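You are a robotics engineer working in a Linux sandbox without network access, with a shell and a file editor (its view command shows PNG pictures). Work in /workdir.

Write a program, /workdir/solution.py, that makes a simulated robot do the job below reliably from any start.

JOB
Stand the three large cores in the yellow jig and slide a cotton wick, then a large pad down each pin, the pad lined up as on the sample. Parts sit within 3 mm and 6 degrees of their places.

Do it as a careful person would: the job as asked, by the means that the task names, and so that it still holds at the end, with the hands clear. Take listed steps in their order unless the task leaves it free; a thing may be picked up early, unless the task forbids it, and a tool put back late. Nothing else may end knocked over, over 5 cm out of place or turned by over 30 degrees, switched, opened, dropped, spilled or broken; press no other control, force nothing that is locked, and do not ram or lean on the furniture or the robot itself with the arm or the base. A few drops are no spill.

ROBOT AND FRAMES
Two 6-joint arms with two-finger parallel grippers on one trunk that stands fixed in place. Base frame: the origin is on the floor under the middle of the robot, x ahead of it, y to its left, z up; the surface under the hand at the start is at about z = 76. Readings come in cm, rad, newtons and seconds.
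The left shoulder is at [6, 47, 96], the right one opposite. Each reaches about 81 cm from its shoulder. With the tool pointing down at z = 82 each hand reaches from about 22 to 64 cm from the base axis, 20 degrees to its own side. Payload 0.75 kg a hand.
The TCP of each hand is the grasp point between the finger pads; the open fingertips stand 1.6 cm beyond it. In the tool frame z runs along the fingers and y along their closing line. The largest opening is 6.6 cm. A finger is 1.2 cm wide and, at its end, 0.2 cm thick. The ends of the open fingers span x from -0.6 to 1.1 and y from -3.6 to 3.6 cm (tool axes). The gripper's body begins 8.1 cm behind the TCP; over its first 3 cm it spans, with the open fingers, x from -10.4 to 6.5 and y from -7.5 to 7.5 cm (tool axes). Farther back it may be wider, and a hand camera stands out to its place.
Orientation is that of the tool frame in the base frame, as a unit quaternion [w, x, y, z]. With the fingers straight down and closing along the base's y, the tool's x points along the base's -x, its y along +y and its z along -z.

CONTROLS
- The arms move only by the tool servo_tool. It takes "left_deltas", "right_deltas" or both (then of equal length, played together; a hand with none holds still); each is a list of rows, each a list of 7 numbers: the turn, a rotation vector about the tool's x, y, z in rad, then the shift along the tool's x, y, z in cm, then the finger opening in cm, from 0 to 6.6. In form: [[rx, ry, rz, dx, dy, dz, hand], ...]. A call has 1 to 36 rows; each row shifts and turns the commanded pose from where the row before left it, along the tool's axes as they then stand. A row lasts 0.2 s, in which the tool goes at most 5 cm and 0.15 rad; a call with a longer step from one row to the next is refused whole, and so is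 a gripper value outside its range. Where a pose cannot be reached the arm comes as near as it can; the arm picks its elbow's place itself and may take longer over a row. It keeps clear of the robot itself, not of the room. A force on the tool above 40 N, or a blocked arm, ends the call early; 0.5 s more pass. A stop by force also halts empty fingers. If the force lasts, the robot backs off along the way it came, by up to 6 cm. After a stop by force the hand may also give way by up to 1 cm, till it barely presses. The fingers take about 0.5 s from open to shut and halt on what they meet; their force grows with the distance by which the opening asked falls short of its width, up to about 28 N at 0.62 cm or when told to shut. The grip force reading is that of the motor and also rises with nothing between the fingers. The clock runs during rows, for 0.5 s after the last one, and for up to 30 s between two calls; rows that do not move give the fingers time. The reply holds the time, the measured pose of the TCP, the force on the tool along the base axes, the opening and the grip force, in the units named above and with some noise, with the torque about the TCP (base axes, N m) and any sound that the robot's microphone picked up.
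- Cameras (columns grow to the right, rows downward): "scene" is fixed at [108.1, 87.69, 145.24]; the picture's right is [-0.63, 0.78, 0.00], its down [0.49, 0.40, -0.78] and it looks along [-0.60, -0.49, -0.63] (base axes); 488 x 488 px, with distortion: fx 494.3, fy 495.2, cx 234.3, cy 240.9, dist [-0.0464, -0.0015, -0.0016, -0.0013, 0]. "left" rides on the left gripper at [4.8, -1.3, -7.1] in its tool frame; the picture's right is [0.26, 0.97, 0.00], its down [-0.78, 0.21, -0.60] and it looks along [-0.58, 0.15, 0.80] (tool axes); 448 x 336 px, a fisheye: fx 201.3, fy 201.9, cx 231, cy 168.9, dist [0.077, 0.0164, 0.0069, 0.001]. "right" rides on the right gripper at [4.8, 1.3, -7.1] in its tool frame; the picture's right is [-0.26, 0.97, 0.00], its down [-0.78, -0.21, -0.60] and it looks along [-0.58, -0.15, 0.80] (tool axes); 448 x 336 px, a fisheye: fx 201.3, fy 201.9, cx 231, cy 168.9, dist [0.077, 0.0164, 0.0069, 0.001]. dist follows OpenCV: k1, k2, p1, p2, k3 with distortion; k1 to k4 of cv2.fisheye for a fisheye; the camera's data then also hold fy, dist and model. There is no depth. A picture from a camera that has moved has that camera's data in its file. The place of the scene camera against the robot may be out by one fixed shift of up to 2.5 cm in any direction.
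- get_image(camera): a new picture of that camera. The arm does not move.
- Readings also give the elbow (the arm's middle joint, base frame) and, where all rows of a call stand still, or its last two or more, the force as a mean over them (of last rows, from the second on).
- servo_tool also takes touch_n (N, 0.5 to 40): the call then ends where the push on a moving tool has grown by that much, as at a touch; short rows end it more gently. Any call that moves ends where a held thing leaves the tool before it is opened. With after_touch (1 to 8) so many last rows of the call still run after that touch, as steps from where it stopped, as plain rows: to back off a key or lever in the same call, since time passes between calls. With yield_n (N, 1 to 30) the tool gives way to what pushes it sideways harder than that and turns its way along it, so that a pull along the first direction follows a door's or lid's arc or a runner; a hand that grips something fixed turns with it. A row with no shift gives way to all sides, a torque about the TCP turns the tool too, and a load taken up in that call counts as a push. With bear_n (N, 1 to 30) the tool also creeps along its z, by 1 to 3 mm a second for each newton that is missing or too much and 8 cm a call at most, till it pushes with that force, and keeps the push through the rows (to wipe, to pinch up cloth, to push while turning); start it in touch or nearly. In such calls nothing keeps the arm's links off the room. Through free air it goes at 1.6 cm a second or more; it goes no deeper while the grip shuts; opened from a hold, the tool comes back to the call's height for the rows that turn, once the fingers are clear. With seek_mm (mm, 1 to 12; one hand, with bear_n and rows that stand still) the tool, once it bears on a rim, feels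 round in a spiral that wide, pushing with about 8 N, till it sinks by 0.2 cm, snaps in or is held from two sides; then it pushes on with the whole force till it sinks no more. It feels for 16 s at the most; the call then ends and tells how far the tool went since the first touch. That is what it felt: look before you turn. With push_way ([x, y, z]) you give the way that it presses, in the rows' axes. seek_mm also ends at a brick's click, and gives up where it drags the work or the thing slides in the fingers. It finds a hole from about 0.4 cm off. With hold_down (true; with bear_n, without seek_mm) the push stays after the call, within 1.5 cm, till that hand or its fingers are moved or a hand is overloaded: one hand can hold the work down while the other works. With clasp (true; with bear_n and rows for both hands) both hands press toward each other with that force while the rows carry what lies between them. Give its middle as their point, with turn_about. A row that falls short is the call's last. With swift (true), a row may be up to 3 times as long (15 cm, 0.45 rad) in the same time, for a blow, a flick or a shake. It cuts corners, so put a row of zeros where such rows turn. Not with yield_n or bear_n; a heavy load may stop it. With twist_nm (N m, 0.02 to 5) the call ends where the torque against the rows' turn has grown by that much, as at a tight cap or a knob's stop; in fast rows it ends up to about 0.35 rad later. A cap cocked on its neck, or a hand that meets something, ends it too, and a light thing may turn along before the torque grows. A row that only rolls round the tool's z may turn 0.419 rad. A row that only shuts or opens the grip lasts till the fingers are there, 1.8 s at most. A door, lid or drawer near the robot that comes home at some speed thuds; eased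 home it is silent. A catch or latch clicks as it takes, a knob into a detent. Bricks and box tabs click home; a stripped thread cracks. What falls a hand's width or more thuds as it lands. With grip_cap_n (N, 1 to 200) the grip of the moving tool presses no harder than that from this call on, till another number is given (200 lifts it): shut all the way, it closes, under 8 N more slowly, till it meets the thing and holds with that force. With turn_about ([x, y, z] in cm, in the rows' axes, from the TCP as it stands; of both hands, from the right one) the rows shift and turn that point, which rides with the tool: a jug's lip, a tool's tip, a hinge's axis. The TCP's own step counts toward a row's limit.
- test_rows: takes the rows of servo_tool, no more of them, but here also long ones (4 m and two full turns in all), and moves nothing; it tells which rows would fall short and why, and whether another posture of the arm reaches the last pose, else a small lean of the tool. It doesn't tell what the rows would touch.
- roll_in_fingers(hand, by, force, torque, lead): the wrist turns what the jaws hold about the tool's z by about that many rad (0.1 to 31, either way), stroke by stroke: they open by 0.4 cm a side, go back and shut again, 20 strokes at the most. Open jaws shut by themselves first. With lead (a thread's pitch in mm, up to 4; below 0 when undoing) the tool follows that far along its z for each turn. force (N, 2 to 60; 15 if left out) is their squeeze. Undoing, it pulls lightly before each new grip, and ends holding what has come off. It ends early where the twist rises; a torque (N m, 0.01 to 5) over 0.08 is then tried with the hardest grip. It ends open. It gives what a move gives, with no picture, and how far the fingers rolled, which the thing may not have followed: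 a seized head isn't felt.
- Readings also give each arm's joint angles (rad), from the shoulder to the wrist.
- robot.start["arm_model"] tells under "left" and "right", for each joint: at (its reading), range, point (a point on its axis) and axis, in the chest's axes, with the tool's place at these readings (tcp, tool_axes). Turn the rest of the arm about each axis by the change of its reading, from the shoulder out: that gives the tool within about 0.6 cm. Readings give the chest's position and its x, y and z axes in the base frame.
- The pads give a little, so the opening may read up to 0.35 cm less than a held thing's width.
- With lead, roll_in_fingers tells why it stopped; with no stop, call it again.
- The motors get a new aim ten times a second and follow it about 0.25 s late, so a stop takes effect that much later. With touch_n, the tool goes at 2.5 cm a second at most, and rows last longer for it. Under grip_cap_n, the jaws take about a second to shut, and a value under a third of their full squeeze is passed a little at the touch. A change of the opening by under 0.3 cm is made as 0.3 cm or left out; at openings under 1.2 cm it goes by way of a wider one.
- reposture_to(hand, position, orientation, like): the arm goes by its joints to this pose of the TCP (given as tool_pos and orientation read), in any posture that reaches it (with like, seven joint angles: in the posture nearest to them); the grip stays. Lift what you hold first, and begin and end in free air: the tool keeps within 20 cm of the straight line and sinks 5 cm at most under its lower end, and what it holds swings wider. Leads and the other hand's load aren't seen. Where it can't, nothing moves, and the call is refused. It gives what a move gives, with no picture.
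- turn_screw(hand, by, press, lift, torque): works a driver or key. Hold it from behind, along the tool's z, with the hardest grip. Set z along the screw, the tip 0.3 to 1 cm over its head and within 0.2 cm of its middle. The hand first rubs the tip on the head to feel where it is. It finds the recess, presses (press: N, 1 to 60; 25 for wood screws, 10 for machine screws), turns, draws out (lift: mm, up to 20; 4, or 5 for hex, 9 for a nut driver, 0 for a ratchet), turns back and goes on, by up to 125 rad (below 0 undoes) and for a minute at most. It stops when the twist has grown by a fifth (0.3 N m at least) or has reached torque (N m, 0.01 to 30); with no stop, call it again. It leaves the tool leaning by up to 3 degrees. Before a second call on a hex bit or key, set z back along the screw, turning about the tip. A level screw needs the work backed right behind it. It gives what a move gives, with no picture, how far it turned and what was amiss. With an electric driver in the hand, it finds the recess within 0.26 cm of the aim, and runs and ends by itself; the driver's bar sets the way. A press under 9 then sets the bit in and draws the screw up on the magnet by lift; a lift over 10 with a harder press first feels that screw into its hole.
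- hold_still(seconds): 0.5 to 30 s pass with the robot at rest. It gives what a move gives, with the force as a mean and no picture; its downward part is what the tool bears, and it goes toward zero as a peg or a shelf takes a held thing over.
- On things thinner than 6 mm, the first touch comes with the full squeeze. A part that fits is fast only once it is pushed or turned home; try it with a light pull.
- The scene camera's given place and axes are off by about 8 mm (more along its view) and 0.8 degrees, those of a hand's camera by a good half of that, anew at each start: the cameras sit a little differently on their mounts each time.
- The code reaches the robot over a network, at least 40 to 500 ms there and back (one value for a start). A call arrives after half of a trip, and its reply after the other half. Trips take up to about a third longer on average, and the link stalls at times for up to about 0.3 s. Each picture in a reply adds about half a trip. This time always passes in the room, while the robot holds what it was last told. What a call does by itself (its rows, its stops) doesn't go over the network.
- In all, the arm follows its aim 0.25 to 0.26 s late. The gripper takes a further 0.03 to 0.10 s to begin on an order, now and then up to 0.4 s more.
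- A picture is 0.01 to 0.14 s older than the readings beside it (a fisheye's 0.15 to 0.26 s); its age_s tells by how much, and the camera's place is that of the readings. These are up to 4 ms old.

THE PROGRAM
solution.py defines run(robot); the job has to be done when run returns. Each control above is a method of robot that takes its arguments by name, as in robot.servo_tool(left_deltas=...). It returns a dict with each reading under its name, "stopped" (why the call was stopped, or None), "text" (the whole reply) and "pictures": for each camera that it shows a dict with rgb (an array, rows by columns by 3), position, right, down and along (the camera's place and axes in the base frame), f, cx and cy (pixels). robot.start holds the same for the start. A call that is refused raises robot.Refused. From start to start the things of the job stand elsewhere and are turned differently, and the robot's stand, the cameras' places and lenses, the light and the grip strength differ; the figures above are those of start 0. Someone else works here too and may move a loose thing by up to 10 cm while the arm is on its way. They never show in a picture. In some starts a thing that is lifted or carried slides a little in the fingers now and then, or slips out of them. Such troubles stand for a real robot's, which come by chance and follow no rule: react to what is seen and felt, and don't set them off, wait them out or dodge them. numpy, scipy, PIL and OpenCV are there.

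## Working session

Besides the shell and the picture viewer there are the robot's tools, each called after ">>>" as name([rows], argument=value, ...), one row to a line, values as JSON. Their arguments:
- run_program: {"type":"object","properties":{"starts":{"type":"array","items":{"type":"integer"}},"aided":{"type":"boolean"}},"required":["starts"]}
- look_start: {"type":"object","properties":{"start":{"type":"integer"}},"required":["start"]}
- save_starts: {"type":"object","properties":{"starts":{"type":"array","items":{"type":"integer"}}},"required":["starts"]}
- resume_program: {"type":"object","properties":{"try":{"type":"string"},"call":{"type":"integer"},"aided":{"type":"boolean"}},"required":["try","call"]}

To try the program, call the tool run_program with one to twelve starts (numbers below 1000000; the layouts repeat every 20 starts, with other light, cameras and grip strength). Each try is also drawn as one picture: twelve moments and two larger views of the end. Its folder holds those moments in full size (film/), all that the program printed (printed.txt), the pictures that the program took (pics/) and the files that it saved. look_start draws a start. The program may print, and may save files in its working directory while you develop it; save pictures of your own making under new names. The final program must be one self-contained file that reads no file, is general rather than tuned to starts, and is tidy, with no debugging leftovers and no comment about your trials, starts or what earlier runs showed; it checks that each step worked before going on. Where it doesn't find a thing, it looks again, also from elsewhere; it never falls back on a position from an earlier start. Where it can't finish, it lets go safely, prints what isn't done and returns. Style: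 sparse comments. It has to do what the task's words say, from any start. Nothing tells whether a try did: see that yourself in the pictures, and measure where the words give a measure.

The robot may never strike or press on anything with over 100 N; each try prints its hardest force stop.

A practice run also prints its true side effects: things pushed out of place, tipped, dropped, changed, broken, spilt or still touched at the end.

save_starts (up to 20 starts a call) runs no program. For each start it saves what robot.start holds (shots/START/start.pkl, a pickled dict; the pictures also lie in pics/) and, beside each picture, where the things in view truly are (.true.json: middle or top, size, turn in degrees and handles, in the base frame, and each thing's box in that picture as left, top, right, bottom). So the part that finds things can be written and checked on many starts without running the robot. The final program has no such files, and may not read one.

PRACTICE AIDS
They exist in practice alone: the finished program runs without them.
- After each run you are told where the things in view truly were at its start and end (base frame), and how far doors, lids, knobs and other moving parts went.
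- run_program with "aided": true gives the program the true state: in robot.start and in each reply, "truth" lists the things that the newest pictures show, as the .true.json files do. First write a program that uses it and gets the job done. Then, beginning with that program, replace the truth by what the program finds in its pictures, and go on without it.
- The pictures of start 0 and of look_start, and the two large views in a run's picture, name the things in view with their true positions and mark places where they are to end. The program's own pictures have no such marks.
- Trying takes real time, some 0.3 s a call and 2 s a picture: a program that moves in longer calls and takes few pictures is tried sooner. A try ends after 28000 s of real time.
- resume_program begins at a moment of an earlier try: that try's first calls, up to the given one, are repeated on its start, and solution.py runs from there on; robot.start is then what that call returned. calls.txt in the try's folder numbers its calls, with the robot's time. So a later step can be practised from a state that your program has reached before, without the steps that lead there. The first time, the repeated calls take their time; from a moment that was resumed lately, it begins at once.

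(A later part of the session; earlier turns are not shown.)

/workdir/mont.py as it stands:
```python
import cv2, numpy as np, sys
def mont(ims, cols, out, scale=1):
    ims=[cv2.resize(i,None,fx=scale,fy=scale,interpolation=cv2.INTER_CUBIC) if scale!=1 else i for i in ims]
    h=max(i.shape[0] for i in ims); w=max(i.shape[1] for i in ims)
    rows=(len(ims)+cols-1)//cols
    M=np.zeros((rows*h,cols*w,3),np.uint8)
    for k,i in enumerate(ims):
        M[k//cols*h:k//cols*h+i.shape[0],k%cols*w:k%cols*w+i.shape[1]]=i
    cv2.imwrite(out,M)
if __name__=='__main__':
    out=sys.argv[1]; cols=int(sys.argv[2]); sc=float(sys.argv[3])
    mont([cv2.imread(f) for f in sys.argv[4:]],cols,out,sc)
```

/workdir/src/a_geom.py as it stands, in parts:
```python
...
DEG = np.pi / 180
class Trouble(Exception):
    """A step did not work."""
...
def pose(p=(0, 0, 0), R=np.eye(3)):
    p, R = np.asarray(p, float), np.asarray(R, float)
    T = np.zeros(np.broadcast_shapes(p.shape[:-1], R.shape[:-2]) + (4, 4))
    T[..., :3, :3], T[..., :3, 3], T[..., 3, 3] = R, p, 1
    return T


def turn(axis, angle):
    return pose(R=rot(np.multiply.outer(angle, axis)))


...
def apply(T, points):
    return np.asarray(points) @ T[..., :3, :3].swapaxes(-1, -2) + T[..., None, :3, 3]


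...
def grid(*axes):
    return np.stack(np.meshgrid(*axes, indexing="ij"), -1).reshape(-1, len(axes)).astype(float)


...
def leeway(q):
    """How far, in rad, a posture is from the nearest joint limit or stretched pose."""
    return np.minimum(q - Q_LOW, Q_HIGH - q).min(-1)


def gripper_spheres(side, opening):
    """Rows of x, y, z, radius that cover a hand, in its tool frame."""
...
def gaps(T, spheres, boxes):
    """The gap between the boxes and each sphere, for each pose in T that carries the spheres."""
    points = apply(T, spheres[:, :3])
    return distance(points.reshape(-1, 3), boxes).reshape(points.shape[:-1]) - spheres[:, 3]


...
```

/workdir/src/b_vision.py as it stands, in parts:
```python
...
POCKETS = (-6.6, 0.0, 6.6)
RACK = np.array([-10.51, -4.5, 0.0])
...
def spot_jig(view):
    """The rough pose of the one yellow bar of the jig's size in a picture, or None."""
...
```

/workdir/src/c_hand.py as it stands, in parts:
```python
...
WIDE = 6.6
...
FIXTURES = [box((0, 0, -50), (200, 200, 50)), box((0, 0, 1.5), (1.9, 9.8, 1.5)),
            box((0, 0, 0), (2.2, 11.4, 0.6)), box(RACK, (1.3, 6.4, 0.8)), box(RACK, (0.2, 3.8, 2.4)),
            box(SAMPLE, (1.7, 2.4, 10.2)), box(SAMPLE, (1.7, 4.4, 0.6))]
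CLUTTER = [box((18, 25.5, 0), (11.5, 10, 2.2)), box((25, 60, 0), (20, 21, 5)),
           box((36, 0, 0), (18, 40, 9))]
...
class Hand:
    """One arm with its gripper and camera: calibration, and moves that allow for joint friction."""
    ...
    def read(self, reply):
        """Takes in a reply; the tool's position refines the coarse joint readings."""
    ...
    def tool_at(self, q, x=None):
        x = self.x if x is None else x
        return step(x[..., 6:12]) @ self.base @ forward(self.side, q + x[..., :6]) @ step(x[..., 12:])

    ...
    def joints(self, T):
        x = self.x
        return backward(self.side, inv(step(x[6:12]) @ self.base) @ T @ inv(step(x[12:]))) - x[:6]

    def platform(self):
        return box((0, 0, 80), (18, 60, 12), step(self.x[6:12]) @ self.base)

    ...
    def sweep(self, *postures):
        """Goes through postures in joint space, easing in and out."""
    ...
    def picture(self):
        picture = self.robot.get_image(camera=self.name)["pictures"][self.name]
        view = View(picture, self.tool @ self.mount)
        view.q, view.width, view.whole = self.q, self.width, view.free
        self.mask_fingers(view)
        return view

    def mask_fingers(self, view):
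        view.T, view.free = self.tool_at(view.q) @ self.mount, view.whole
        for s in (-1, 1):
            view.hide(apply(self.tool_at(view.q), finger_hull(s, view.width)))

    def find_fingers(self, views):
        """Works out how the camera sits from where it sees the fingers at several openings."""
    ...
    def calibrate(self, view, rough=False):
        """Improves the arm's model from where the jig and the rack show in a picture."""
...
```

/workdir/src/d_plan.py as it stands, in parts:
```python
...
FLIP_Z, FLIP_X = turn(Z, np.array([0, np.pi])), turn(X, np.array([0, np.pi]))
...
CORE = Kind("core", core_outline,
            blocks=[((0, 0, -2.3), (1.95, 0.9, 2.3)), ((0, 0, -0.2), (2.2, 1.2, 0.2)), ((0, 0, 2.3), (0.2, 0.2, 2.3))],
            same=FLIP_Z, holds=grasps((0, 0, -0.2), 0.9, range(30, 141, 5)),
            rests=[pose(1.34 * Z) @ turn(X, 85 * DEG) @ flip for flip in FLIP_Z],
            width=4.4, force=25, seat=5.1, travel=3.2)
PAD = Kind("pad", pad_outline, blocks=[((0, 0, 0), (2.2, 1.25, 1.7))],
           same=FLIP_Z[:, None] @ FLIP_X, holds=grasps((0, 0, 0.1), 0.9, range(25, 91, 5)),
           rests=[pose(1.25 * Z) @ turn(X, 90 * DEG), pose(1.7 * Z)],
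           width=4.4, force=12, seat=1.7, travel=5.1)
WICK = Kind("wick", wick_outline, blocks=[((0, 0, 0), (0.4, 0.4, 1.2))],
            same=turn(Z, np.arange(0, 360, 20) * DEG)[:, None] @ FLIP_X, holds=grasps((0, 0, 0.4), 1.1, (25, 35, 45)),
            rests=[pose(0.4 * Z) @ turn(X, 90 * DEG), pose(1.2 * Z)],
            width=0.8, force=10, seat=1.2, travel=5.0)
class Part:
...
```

```bash
cd /workdir && cat > src/e_bench.py <<'E'

# ---------------------------------------------------------------- moving about

PARKED = np.array([0.15, -0.3, 1.9, 0, 1.45, 0])


def pick_path(T):
    return np.stack([T, T @ pose(-3 * Z), T @ pose(-7 * Z), pose(3.5 * Z) @ T], -3)


def place_path(T, height):
    return np.stack([T, pose(height / 2 * Z) @ T, pose((height + 0.5) * Z) @ T, T @ pose(-4 * Z)], -3)


class Bench:
    """The two hands, the parts, and the ways between them."""

    def __init__(self, robot):
        self.hands = [Hand(robot, "left"), Hand(robot, "right")]
        self.parts, self.held, self.in_hand = [], None, None

    def part_boxes(self, *without):
        return [b for part in self.parts if part not in (*without, self.held) for b in part.boxes()]

    def obstacles(self, hand, *without):
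        return FIXTURES + CLUTTER + [hand.platform()] + self.part_boxes(*without)

    def body(self, hand):
        spheres = gripper_spheres(hand.side, hand.width if self.held else max(hand.opening, hand.width))
        if self.held is None:
            return spheres
        load = self.held.kind.spheres.copy()
        load[:, :3] = apply(self.in_hand, load[:, :3])
        return np.vstack([spheres, load])

    def travel(self, hand, q):
        """Takes a hand to a posture, raising it on the way as far as is needed."""
        if leeway(q) < -0.1:
            raise Trouble(f"out of the {hand.name} arm's reach")
        for other in self.hands:
            if other is not hand and q is not PARKED and np.abs(other.q - PARKED).max() > 0.15:
                self.travel(other, PARKED)
        spheres, boxes = self.body(hand), self.obstacles(hand)
        ends = gaps(hand.tool_at(np.array([hand.q, q])), spheres, boxes).min(-1)
        lifts = sorted(itertools.product((0, 0.06, 0.14, 0.27, 0.45), repeat=2), key=sum)
        for folded, lift in itertools.product((False, True), lifts):
            knots = [hand.q, *(p - up * np.eye(6)[1] for p, up in zip((hand.q, q), lift)), q]
            if folded:
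                knots.insert(2, np.r_[(hand.q[0] + q[0]) / 2, -0.1, 1.4, 0, 1.2, (hand.q[5] + q[5]) / 2])
            path = hand.tool_at(np.vstack([np.linspace(a, b, int(np.abs(b - a).max() / 0.04) + 2)
                                           for a, b in zip(knots, knots[1:])]))
            away = norm(path[:, None, :3, 3] - path[[0, -1], :3, 3], axis=-1)
            needed = np.minimum((ends - 0.3 + 0.2 * away).min(1), 2)
            if all(np.all(gaps(path[k::4], spheres, boxes).min(-1) > needed[k::4]) for k in (2, 0, 1, 3)):
                return hand.sweep(*knots[1:])
        raise Trouble(f"no free way for the {hand.name} arm")

    def viewpoint(self, hand, target, span, steep=(55, 70, 85), headings=range(0, 360, 20), near=None):
        """The handiest posture that shows a point beside the fingers from so far off, or None."""
        heading, slope, roll = grid(headings, steep, range(0, 360, 20)).T * DEG
        tools = (pose(target) @ turn(Z, heading) @ turn(Y, np.pi / 2 + slope) @ turn(Z, roll)
                 @ pose(-span * Z) @ turn(X, -0.38) @ inv(hand.mount))
        q = hand.joints(tools)
        room = leeway(q)
        cost = norm((q - (hand.q if near is None else near)) * (2, 2, 2, 1, 1, 0.6), axis=1)
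        order = [i for i in np.argsort(cost - 3 * np.minimum(room, 0.3)) if room[i] > 0.03]
        spheres, boxes = self.body(hand), self.obstacles(hand)
        return next((q[i] for i in order if gaps(tools[i], spheres, boxes).min() > 2.5), None)

    def look(self, hand, target, span, **how):
        q = self.viewpoint(hand, target, span, **how)
        if q is None:
            return None
        self.travel(hand, q)
        return hand.picture()

    def get_bearings(self, hand):
        """Finds the jig and calibrates a hand; gives the pictures that this took."""
        for x, y in ((0, 0), (-6, -10), (-6, 10), (6, 0)):
            view = self.look(hand, (x, y, 0), 30, steep=(65, 80))
            jig = view and spot_jig(view)
            if jig is not None:
                break
        else:
            raise Trouble("the jig was not found")
        hand.base, views, s = inv(jig) @ hand.base, [view], -hand.side
        tour = [((-5, 0, 0), 22, 50, 0, 3.5, 0), ((0, 0, 0), 19, 45, -60, 5, 0),
                ((-9, 14 * s, 0), 28, 80, -20, WIDE, 0), ((-2, 22 * s, 0), 28, 85, -60, WIDE, -2.6),
                ((-6, 4 * s, 0), 22, 85, 0, WIDE, -2.6)]
        for target, span, slope, heading, hand.opening, roll in tour:
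            view = self.look(hand, target, span, steep=(slope - 8, slope), near=np.r_[hand.q[:5], roll],
                             headings=s * heading + np.array([-20, 0, 20]))
            views += [view] if view else []
            if len(views) == 4 and view and hand.find_fingers(views).support < 0.5:
                raise Trouble(f"the {hand.name} camera does not show the fingers")
        for view in views:
            hand.mask_fingers(view)
            hand.calibrate(view, rough=True)
        for view in views:
            hand.mask_fingers(view)
        return views

    # ------------------------------------------------------------ choosing grips

    def ease(self, hand, paths, opening, boxes=None):
        """How comfortably a hand can go through each of these short paths; -inf where it cannot."""
        q = hand.joints(paths)
        room = leeway(q).min(-1)
        able = (room > 0) & (np.abs(q - q[..., :1, :]).max((-1, -2)) < 1)
        ease = np.where(able, np.minimum(room / 0.35, 1), -np.inf)
        if boxes is not None and able.any():
            spheres = gripper_spheres(hand.side, opening)
            gap = gaps(paths[able], spheres, boxes).min(1)
            tips = spheres[:, 2] > -2
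            spare = np.minimum(gap[:, tips].min(1) / 0.3, gap[:, ~tips].min(1) / 1.2)
            ease[able] = np.where(spare > 0, ease[able] * np.minimum(0.2 + spare, 1), -np.inf)
        return ease

    def pick_ease(self, hand, part, T, holds, exact=True):
        """The ease of taking a part at T, for each of its like sides and each hold."""
        tools = T[..., None, None, :, :] @ part.kind.same[:, None] @ holds
        boxes = self.obstacles(hand, part) if exact else None
        return self.ease(hand, pick_path(tools), part.kind.wide, boxes)

    def place_ease(self, hand, part, tools, height, exact=True):
        boxes = self.obstacles(hand, part) if exact else None
        return self.ease(hand, place_path(tools, height), part.kind.ajar, boxes)

    def plan(self, parts, goals):
        """The best next move: hand, part, hold, the index of a goal, and a place on the table if
        the part has to be laid down and taken anew on its way there."""
        kind = parts[0].kind
        takes = np.array([[self.pick_ease(hand, part, part.T, kind.holds) for part in parts]
                          for hand in self.hands])
        puts = np.array([[self.place_ease(hand, parts[0], goal @ kind.same[:, None] @ kind.holds, kind.travel).max(0)
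                          for goal in goals] for hand in self.hands])
        direct = np.minimum(takes[:, :, None], puts[:, None, :, None])
        direct = direct + 0.1 * (takes[:, :, None] + puts[:, None, :, None])
        h, p, g, side, hold = np.unravel_index(direct.argmax(), direct.shape)
        best = (direct.max(), (self.hands[h], parts[p], kind.same[side] @ kind.holds[hold], g, None))
        if best[0] < 0.5:
            g = puts.max((0, 2)).argmax()
            for p in np.argsort([norm(part.T[:3, 3] - goals[g][:3, 3]) for part in parts]):
                ease, move = self.plan_stopover(parts[p], takes[:, p], puts[:, g])
                if 0.6 * ease > best[0]:
                    best = (0.6 * ease, (move[0], parts[p], move[1], g, move[2]))
                if ease > 0.5:
                    break
        if best[0] < 0:
            raise Trouble(f"no way was found to handle a {kind.name}")
        return best[1]

    def free_places(self, part):
        """Poses on the bare table for a part, resting on the side that it rests on now."""
        kind = part.kind
        rests = (kind.rests[:, None] @ (FLIP_Z[:1] if kind is CORE else kind.same)).reshape(-1, 4, 4)
        rest = rests[(rests[:, 2, :3] @ part.T[2, :3]).argmax()]
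        x, y, yaw = grid(np.arange(-16, 4, 3), np.arange(-27, 36, 3), np.arange(0, 360, 20) * DEG).T
        places = pose(np.column_stack([x, y, 0 * x])) @ turn(Z, yaw) @ rest
        spheres = kind.spheres[::3]
        room = gaps(places, spheres, FIXTURES[1:] + CLUTTER + self.part_boxes(part)).min(1)
        edge = (apply(places, spheres[:, :3])[..., :2] - (-19, -31)).min((1, 2))
        return places[(room > 2) & (edge > 0)]

    def plan_stopover(self, part, takes, puts):
        kind, places = part.kind, self.free_places(part)
        holds = [(kind.same[:, None] @ kind.holds)[take > 0] for take in takes]
        holds = [each[::len(each) // 12 + 1] for each in holds]
        eases = [take[take > 0][::(take > 0).sum() // 12 + 1] for take in takes]

        def rate(places, exact):
            there = [np.minimum(self.place_ease(hand, part, places[:, None] @ hold, 2.5, exact), ease)
                     for hand, hold, ease in zip(self.hands, holds, eases)]
            onward = [np.minimum(self.pick_ease(hand, part, places, kind.holds[put > 0], exact), put[put > 0])
                      .max((1, 2), initial=-np.inf) for hand, put in zip(self.hands, puts)]
            there, onward = np.hstack(there), np.max(onward, 0)
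            best = there.max(1, initial=-np.inf)
            carry = norm(places[:, :3, 3] - part.T[:3, 3], axis=1)
            return np.minimum(best, onward) + 0.1 * (best + onward) - 0.003 * carry, there

        rough = rate(places, False)[0]
        order = [i for i in np.argsort(-rough) if rough[i] > 0]
        best = (-np.inf, None)
        for first in range(0, min(len(order), 200), 10):
            some = places[order[first:first + 10]]
            ease, there = rate(some, True)
            if ease.max() > best[0]:
                k = there[ease.argmax()].argmax()
                best = (ease.max(), (self.hands[int(k >= len(holds[0]))], np.vstack(holds)[k], some[ease.argmax()]))
            if best[0] > 0.8 * rough[order[first]]:
                break
        return best

E
cat >> dev.py <<'E'
def fake_bench(s):
    class R: start=pickle.load(open(f'/workdir/shots/{s}/start.pkl','rb'))
    jig,cs,ps=pickle.load(open('/workdir/layouts.pkl','rb'))[s]; b=Bench(R)
    for h in b.hands: h.base=pose((-jig[0],-jig[1],-76))
    b.parts=[Part(K,pose((x-jig[0],y-jig[1],0))@turn(Z,yaw*DEG)@K.rests[0]) for K,L in((CORE,cs),(PAD,ps)) for x,y,yaw in L]
    b.parts+=[Part(WICK,pose(RACK+(0,k*3.6,1.8))) for k in(-1,0,1)]
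    return b
def describe(hold):
    return '%d%s'%(round(np.degrees(np.arccos(abs(hold[2,2]))) if 0 else np.degrees(np.arccos(-hold[2,2]))),'t' if hold[2,0]>0 else 'd')
E
cat > t.py <<'E'
exec(open('dev.py').read())
for s in map(int,sys.argv[1:]):
    b=fake_bench(s); out=[]; t0=time.time()
    for kind in(CORE,WICK,PAD):
        goals=[pose((0,y,5.1+(0 if kind is CORE else kind.seat))) for y in POCKETS]
        for it in range(8):
            parts=[p for p in b.parts if p.kind is kind and not p.placed]
            if not goals: break
            try: h,p,hold,g,S=b.plan(parts,goals)
            except Trouble as e: out.append('FAIL'); break
            e=b.ease(h,pick_path(p.T@hold)[None],kind.wide,b.obstacles(h,p))[0]
            if S is None:
                e2=b.place_ease(h,p,goals[g]@kind.same@hold,kind.travel).max()
                p.T=goals.pop(g); p.placed=True; out.append('%s%s%.1f/%.1f'%(h.name[0].upper(),describe(hold),e,e2))
            else: p.T=S; out.append('(%s%s%.1f %d,%d)'%(h.name[0],describe(hold),e,S[0,3],S[1,3]))
        out.append('|')
    print(s,*out,'%.0fs'%(time.time()-t0),flush=True)
E
export OMP_NUM_THREADS=1; (python3 t.py 0 2 > o1.txt 2>&1 &) ; python3 t.py 3 15; sleep 5; cat o1.txt
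```

```text
3 L55d0.9/0.6 (l80t1.0 -16,9) R55d1.0/1.0 FAIL | L35t1.0/1.0 R25d1.0/1.0 L35t0.9/1.0 | R60d1.0/1.0 R140d0.9/1.0 FAIL | 14s
15 L55d0.5/0.6 (l75d1.0 -10,9) L50d1.0/0.3 FAIL | L35d1.0/1.0 L25d1.0/1.0 L35d1.0/0.9 | L120t0.4/0.5 R55d0.8/0.4 FAIL | 17s
0 (l100d1.0 -10,9) R50t0.6/0.8 (l95d1.0 -10,12) R45t0.4/0.4 FAIL | R25d1.0/1.0 R35d1.0/1.0 L45d0.9/1.0 | R60t0.9/0.8 R40t0.7/0.5 FAIL | 13s
2 R75d0.6/0.7 (l95d1.0 -10,12) R45t0.9/0.8 FAIL | R25d1.0/1.0 R25t1.0/1.0 R25t1.0/1.0 | R70d1.0/1.0 R40t0.9/1.0 FAIL | 18s
```

```bash
cd /workdir && sed -i 's/else kind.seat))) for y/else kind.seat)))@turn(Z,90*DEG) for y/' t.py && cp t.py tplan.py && export OMP_NUM_THREADS=1; (python3 tplan.py 0 2 4 6 8 10 12 14 16 18 > o1.txt 2>&1 &) ; python3 tplan.py 1 3 5 7 9 11 13 15 17 19; sleep 25; cat o1.txt
```

```text
1 L60d0.9/0.7 (l110d0.7 -16,9) R55t0.8/0.8 (l70t1.0 -16,12) R50d0.8/0.8 | L25d1.0/1.0 R25d1.0/1.0 R25d1.0/1.0 | R40t1.0/1.0 L110t1.0/0.9 R115t1.0/0.8 | 7s
3 L55d0.9/1.0 (l85t1.0 -16,9) R55d1.0/1.0 (l85t1.0 -13,9) R45t0.9/0.8 | L25d1.0/1.0 R25d1.0/1.0 R25d1.0/1.0 | R60d1.0/1.0 R135d1.0/1.0 (r110t1.0 -16,6) L40t1.0/1.0 | 12s
5 L55t0.6/0.9 L55d0.5/1.0 (l85t1.0 -13,18) L45d1.0/1.0 | L25d1.0/1.0 L25d1.0/1.0 L25d1.0/1.0 | R140d1.0/0.9 (r90d1.0 -16,-15) L45t1.0/1.0 (r75d1.0 -16,-15) L45t1.0/1.0 | 13s
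7 L45t1.0/0.6 (r125d0.9 -16,-15) R40t1.0/1.0 (l75t1.0 -10,12) R50d0.9/1.0 | R25d1.0/1.0 R25d1.0/1.0 R25d1.0/1.0 | R70d1.0/1.0 R70d1.0/1.0 R45t1.0/0.8 | 7s
9 L65d1.0/0.6 (l125d0.7 -16,-15) R40t1.0/1.0 FAIL | L25d1.0/1.0 L25d1.0/1.0 R25d1.0/1.0 | R40t1.0/1.0 R55d0.7/0.5 (r85t1.0 -16,-15) L130d0.7/1.0 | 10s
11 L60d1.0/1.0 L50t0.8/0.8 (l95d0.8 -16,6) R55d0.8/0.9 | L25d1.0/1.0 L25d1.0/1.0 R25d1.0/1.0 | R125t1.0/1.0 L85d0.7/0.8 R135d0.5/0.5 | 6s
13 L50d1.0/1.0 L45t0.9/1.0 L55t0.4/0.4 | L25d1.0/1.0 L25d1.0/1.0 L35d1.0/1.0 | R140d1.0/1.0 R125t0.8/0.7 (r95d1.0 -16,-15) L60d0.8/0.9 | 10s
15 L60d1.0/1.0 (l90d1.0 -10,9) L40t1.0/1.0 (l95d1.0 -10,18) L50d1.0/0.5 | L35d1.0/1.0 L25d1.0/1.0 L35d1.0/1.0 | L120d0.4/1.0 (r50t0.9 -16,-15) L120d0.9/1.0 FAIL | 15s
17 L70d0.7/0.9 (l95d1.0 -16,6) R45t0.7/0.7 (l105d0.3 -1,30) L45t0.7/0.6 | L25d1.0/1.0 R35d1.0/1.0 L35t0.9/1.0 | R65d0.9/0.7 (r95t1.0 -16,-6) L130d0.9/1.0 (r105t1.0 -16,-6) L130d0.9/0.8 | 12s
19 L50t1.0/1.0 L55t0.5/0.5 (l90d1.0 -16,6) R45t0.7/0.7 | R35d1.0/1.0 L25d1.0/1.0 L25d0.7/0.8 | R130d1.0/0.8 L60t0.8/1.0 (r75d1.0 -16,-6) L50t0.9/0.8 | 8s
0 L70d0.4/0.6 (l95d1.0 -10,9) R50t0.6/1.0 (l95t1.0 -10,9) R55d0.5/0.6 | R25d1.0/1.0 R35d1.0/1.0 L25d0.9/0.9 | R70d1.0/0.9 L125d1.0/0.9 R45t0.7/0.7 | 7s
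2 (r85d0.9 -7,-15) R45t1.0/1.0 (l90d1.0 -13,15) R55d1.0/1.0 (l85d1.0 -13,15) R55d1.0/1.0 | R25d1.0/1.0 R25t1.0/1.0 R25t1.0/1.0 | R55d1.0/1.0 R40t0.9/1.0 R60d0.8/0.9 | 9s
4 L60d0.6/0.6 (l95d1.0 -16,12) R50d0.8/1.0 FAIL | L25d1.0/1.0 R25d1.0/1.0 R25d1.0/1.0 | R60d1.0/1.0 R65t0.7/0.4 FAIL | 10s
6 (l70t1.0 -10,9) R55t0.9/0.8 (l85t1.0 -16,12) R55d0.9/1.0 (l90d1.0 -4,30) L35t1.0/1.0 | L25t1.0/1.0 L25d1.0/1.0 R25d1.0/1.0 | R50t1.0/1.0 R60d0.9/0.9 R50t0.7/0.6 | 10s
8 L45t1.0/0.9 L55t0.8/0.6 (l95d1.0 -16,12) R55d0.9/1.0 | L25t1.0/1.0 L25d1.0/1.0 R25d1.0/1.0 | R40t1.0/1.0 R40t1.0/1.0 R130d0.9/0.6 | 6s
10 L60d0.5/0.9 (l95d1.0 -16,9) R55d1.0/1.0 (l90d0.8 -13,9) R45t0.9/0.8 | L25d1.0/1.0 R25d1.0/1.0 R25d1.0/1.0 | R60d1.0/1.0 FAIL | 13s
12 L55d0.9/1.0 (l85t1.0 -16,12) R55d0.9/1.0 (l95d1.0 -16,12) R55d0.9/1.0 | L25t1.0/1.0 L25d1.0/1.0 R25d1.0/1.0 | R45t1.0/1.0 R50t1.0/1.0 R130d0.9/0.6 | 8s
14 L55d1.0/1.0 L55t0.8/0.7 (l85d1.0 -16,6) R50t0.9/0.9 | L25d1.0/1.0 L25d1.0/1.0 R25d1.0/1.0 | R40t1.0/1.0 R50t0.5/0.5 (r100d1.0 -16,-3) L95t0.9/0.8 | 9s
16 L55t0.5/0.6 (l95d1.0 -16,12) R55d0.9/1.0 (l85d1.0 -1,30) L40t1.0/1.0 | L25t1.0/1.0 L25d1.0/1.0 R25d1.0/1.0 | R45t1.0/1.0 (r105d0.4 -4,-15) R55d1.0/1.0 (r105t1.0 -10,6) L40t0.9/1.0 | 15s
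18 (l75d1.0 -10,9) R55t0.9/0.8 (l85t1.0 -16,12) R55d0.9/1.0 (l65t1.0 -10,27) L50t1.0/1.0 | L25t1.0/1.0 L25d1.0/1.0 R25d1.0/1.0 | R140d1.0/1.0 (r80t0.7 2,-18) R40t1.0/1.0 FAIL | 18s
```

```bash
cd /workdir && ls -la && wc -l src/* && cat build.sh dbg.py dev.py pics.py
```

```text
total 219520
drwxr-xr-x  9 agent agent     4096 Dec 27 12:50 .
drwxr-xr-x 22 root  root      4096 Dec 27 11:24 ..
drwxr-xr-x  2 agent agent     4096 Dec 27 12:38 __pycache__
-rw-r--r--  1 agent agent      921 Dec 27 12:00 arm1.py
-rw-r--r--  1 agent agent     2359 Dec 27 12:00 arm2.py
-rw-r--r--  1 agent agent     2173 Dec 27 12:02 arm3.py
-rw-r--r--  1 agent agent 83499292 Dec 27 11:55 ba.pkl
-rw-r--r--  1 agent agent     1729 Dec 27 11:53 ba.py
-rw-r--r--  1 agent agent 83208130 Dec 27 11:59 ba2.pkl
-rw-r--r--  1 agent agent     1497 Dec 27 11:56 ba2.py
-rwxr-xr-x  1 agent agent      221 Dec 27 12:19 build.sh
-rw-r--r--  1 agent agent     1566 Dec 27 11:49 cam0.py
-rw-r--r--  1 agent agent     1406 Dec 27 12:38 dbg.py
-rw-r--r--  1 agent agent     4896 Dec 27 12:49 dev.py
-rw-r--r--  1 agent agent     1973 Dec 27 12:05 dims.py
-rw-r--r--  1 agent agent     1190 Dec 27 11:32 exp1.py
-rw-r--r--  1 agent agent     1617 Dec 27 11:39 exp2.py
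-rw-r--r--  1 agent agent     3287 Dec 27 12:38 exp3.py
-rw-r--r--  1 agent agent      902 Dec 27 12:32 exp4.py
-rw-r--r--  1 agent agent     1971 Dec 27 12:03 fing.py
-rw-r--r--  1 agent agent     7119 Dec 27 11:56 fit0.py
-rw-r--r--  1 agent agent     1024 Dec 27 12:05 fkfit.py
-rw-r--r--  1 agent agent     4722 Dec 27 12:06 layouts.pkl
-rw-r--r--  1 agent agent     3859 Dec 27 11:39 lib0.py
-rw-r--r--  1 agent agent      594 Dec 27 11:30 mont.py
-rw-r--r--  1 agent agent     1564 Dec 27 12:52 o1.txt
drwxr-xr-x  2 agent agent     4096 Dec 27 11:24 pics
-rw-r--r--  1 agent agent      590 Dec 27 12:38 pics.py
drwxr-xr-x 11 agent agent     4096 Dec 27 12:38 runs
drwxr-xr-x 22 agent agent     4096 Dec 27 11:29 shots
-rw-r--r--  1 agent agent    40946 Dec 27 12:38 solution.py
drwxr-xr-x  2 agent agent     4096 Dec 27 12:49 src
drwxr-xr-x  3 agent agent     4096 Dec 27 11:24 start0
-rw-r--r--  1 agent agent      957 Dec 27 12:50 t.py
-rw-r--r--  1 agent agent      423 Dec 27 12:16 t2.py
-rw-r--r--  1 agent agent      957 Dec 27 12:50 tplan.py
drwxr-xr-x  2 agent agent     4096 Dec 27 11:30 v
-rw-r--r--  1 agent agent 57882006 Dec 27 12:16 vs.pkl
  153 src/a_geom.py
  298 src/b_vision.py
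  215 src/c_hand.py
  112 src/d_plan.py
  193 src/e_bench.py
  971 total
#!/bin/bash
# build.sh [final | extra.py]
cd /workdir
if [ "$1" = final ]; then cat src/[a-y]_*.py > solution.py; else cat src/[a-y]_*.py $1 dbg.py > solution.py; fi
python3 -m py_compile solution.py && wc -l solution.py


import pickle, time, traceback
np.set_printoptions(precision=3, suppress=True, linewidth=170)
LOG = []
_picture, _send, _read = Hand.picture, Hand.send, Hand.read
TRUTH = {}
def picture(self, *a, **k):
    got = {}
    real = self.robot.get_image
    class R:
        def get_image(_, camera):
            got['r'] = real(camera=camera); return got['r']
    robot, self.robot = self.robot, R()
    try: view = _picture(self, *a, **k)
    finally: self.robot = robot
    view.truth = got['r'].get('truth'); view.n = sum(e['k'] == 'pic' for e in LOG)
    LOG.append(dict(k='pic', n=view.n, hand=self.name, pic=got['r']['pictures'][self.name], q=view.q, width=view.width, T=view.T, tool=self.tool,
                    x=self.x, base=self.base, mount=self.mount, truth=view.truth, t=NOW[0]))
    return view
NOW = [0]
def read(self, reply):
    _read(self, reply); NOW[0] = reply['time_s']; self.reply = reply
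    if reply.get('stopped'): print('STOP', reply['time_s'], reply['stopped'])
    LOG.append(dict(k='read', hand=self.name, q=self.q, reply={k: v for k, v in reply.items() if k != 'pictures'}, aim=self.drive.aim if hasattr(self,'drive') else None))
Hand.picture, Hand.read = picture, read
def note(**k): LOG.append(dict(k='note', t=NOW[0], **k))
_run = run
def run(robot):
    try: _run(robot)
    except Exception: print(traceback.format_exc()[-1500:])
    pickle.dump(LOG, open('log.pkl', 'wb'))
import pickle,glob,time,sys,os
for f in sorted(glob.glob('/workdir/src/[a-y]_*.py')): exec(compile(open(f).read(),f,'exec'))
from mont import mont
np.set_printoptions(precision=3,suppress=True,linewidth=170)
def draw(view,items,sc=2,crop=None):
    im=cv2.resize(np.ascontiguousarray(view.rgb[...,::-1]).astype(np.uint8),None,fx=sc,fy=sc,interpolation=cv2.INTER_CUBIC)
    m=cv2.resize(view.free.astype(np.uint8),None,fx=sc,fy=sc,interpolation=cv2.INTER_NEAREST)
    cv2.drawContours(im,cv2.findContours(m,cv2.RETR_LIST,cv2.CHAIN_APPROX_NONE)[0],-1,(120,60,0),1)
    allp=[]
    for outline,T in items:
        E=outline((inv(T)@view.T)[:3,3]); f,n,w=view.snap(E,T,2); uv=view.project(apply(T,E[:,:3])); allp.append(uv)
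        for p,ok in zip(uv,(w>0)&(np.abs(((f-uv)*n).sum(1))<.9)):
            if np.abs(p).max()<2000: cv2.circle(im,tuple(int(v) for v in np.round(((p+.5)*sc-.5)*8)),8,(0,0,255) if ok else (255,0,255),-1,cv2.LINE_AA,3)
    if crop:
        c=((allp[0].max(0)+allp[0].min(0))/2*sc).astype(int); im=cv2.getRectSubPix(im,(crop,crop),(float(c[0]),float(c[1])))
    return im
def truth_pose(t,O):
    x=rot([0,0,t.get('yaw',0)*DEG])[:,0]; z=np.cross(x,Z)*np.sin(t.get('tilt',0)*DEG)+Z*np.cos(t.get('tilt',0)*DEG)
    return pose(np.array(t['centre'])-O,np.stack([x,np.cross(z,x),z],1))
class Fake:
    def get_image(s,camera): return s.e['reply']
def zoom(view,P,half,size=330,gamma=.75):
    a=unit(P-view.T[:3,3]); r=unit(np.cross(a,Z+1e-3)); d=np.cross(a,r); s=np.linspace(-half,half,size)
    uv=view.project(P+s[None,:,None]*r+s[:,None,None]*d).astype(np.float32)
    im=np.clip(cv2.remap(view.rgb,uv[...,0],uv[...,1],cv2.INTER_CUBIC),0,255)[...,::-1]
    im=np.ascontiguousarray((255*(im/255)**gamma).astype(np.uint8))
    def to(Q):
        v=Q-view.T[:3,3]; v=v/(v@a)[...,None]*norm(P-view.T[:3,3]); return (np.stack([v@r,v@d],-1)+half)/(2*half)*(size-1)
    return im,to
def zdraw(view,outline,T,half,size=330):
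    im,to=zoom(view,T[:3,3],half,size); E=outline((inv(T)@view.T)[:3,3]); f,n,w=view.snap(E,T,2); P=apply(T,E[:,:3]); uv=view.project(P)
    for p,ok,s in zip(to(P),(w>0)&(np.abs(((f-uv)*n).sum(1))<.9),view.sees(P)):
        cv2.circle(im,tuple(int(v) for v in np.round(p*8)),10,(255,100,0) if not s else (0,0,255) if ok else (255,0,255),-1,cv2.LINE_AA,3)
    return im
def load_vs():
    out=[]
    for run,p,T,free,th in pickle.load(open('/workdir/vs.pkl','rb')):
        v=View(p,T); v.free=free; v.run=run; v.th=th; out.append(v)
    return out
def load_run(run):
    run=sorted(glob.glob('/workdir/runs/*/log.pkl'))[-1] if run=='last' else f'/workdir/runs/{run}/log.pkl'
    return pickle.load(open(run,'rb'))
def view_of(e):
    v=View(e['pic'],e['T']); v.q,v.width,v.whole,v.tool,v.truth,v.n=e['q'],e['width'],v.free,e['tool'],e['truth'],e['n']
    for s in(-1,1): v.hide(apply(e['tool'],finger_hull(s,v.width)))
    return v
def fit_dims(groups,outline,keys,rounds=3):
    Ts=[T for vs,T in groups]
    for it in range(rounds):
        H=np.diag([1/.3**2 if k[-1]!='n' else 1/.5**2 for k in keys]); g=np.zeros(len(keys)); sup=[]
        for i,(vs,T0) in enumerate(groups):
            f=Fit([(v,outline) for v in vs],T0,spread([.2]*3,[.04]*3),(4,3,2,2),start=Ts[i]); T=Ts[i]=f.T; sup.append(f.support); R=[]
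            for v in vs:
                eye=(inv(T)@v.T)[:3,3]; E=outline(eye); fd,n,w=v.snap(E,T,2); w=w*v.sees(apply(T,E[:,:3]))
                res=lambda E,d:((v.project(apply(T@step(d),E[:,:3]))-fd)*n).sum(-1)
                r,J=linearise(lambda d:res(E,d),np.zeros(6)); D=[]
                for k in keys:
                    DIM[k]+=1e-5; E2=outline(eye); DIM[k]-=1e-5
                    D.append(np.clip((res(E2,np.zeros(6))-r)/1e-5,-60,60) if len(E2)==len(E) else 0*r)
                R.append(np.column_stack([J,*D,r])*(w/np.sqrt(1+(r/.5)**2))[:,None])
            R=np.vstack(R); M=R.T@R; M[:6,:6]+=inv(spread([.06]*3,[.02]*3)); pr=inv(spread([.06]*3,[.02]*3))@unstep(inv(T0)@T); M[:6,-1]+=pr; M[-1,:6]+=pr
            S=M[6:,6:]-M[6:,:6]@inv(M[:6,:6])@M[:6,6:]; H+=S[:-1,:-1]; g+=S[:-1,-1]
        d=-np.linalg.solve(H,g)
        for k,x in zip(keys,d): DIM[k]+=x
        print({k:round(float(DIM[k]),3) for k in keys},np.round(sup,2))
    print('off',np.array([unstep(inv(T0)@T) for (vs,T0),T in zip(groups,Ts)]).round(2))
    return Ts
def fake_bench(s):
    class R: start=pickle.load(open(f'/workdir/shots/{s}/start.pkl','rb'))
    jig,cs,ps=pickle.load(open('/workdir/layouts.pkl','rb'))[s]; b=Bench(R)
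    for h in b.hands: h.base=pose((-jig[0],-jig[1],-76))
    b.parts=[Part(K,pose((x-jig[0],y-jig[1],0))@turn(Z,yaw*DEG)@K.rests[0]) for K,L in((CORE,cs),(PAD,ps)) for x,y,yaw in L]
    b.parts+=[Part(WICK,pose(RACK+(0,k*3.6,1.8))) for k in(-1,0,1)]
    return b
def describe(hold):
    return '%d%s'%(round(np.degrees(np.arccos(abs(hold[2,2]))) if 0 else np.degrees(np.arccos(-hold[2,2]))),'t' if hold[2,0]>0 else 'd')
import sys,pickle,glob,cv2,numpy as np
from mont import mont
run=sys.argv[1]; run=sorted(glob.glob('runs/*/log.pkl'))[-1] if run=='last' else f'runs/{run}/log.pkl'
L=[e for e in pickle.load(open(run,'rb')) if e['k']=='pic']
idx=eval(sys.argv[2]); ims=[]
for i in idx:
    if i>=len(L): continue
    im=np.ascontiguousarray(L[i]['pic']['rgb'][...,::-1])
    if len(sys.argv)>4: im=np.ascontiguousarray(im[20:260,110:350])
    cv2.putText(im,'%d t%.0f'%(i,L[i]['t']),(5,15),0,.5,(0,255,255),1); ims.append(im)
mont(ims,int(sys.argv[3]),'v/a.png',float(sys.argv[4]) if len(sys.argv)>4 else 1)
```

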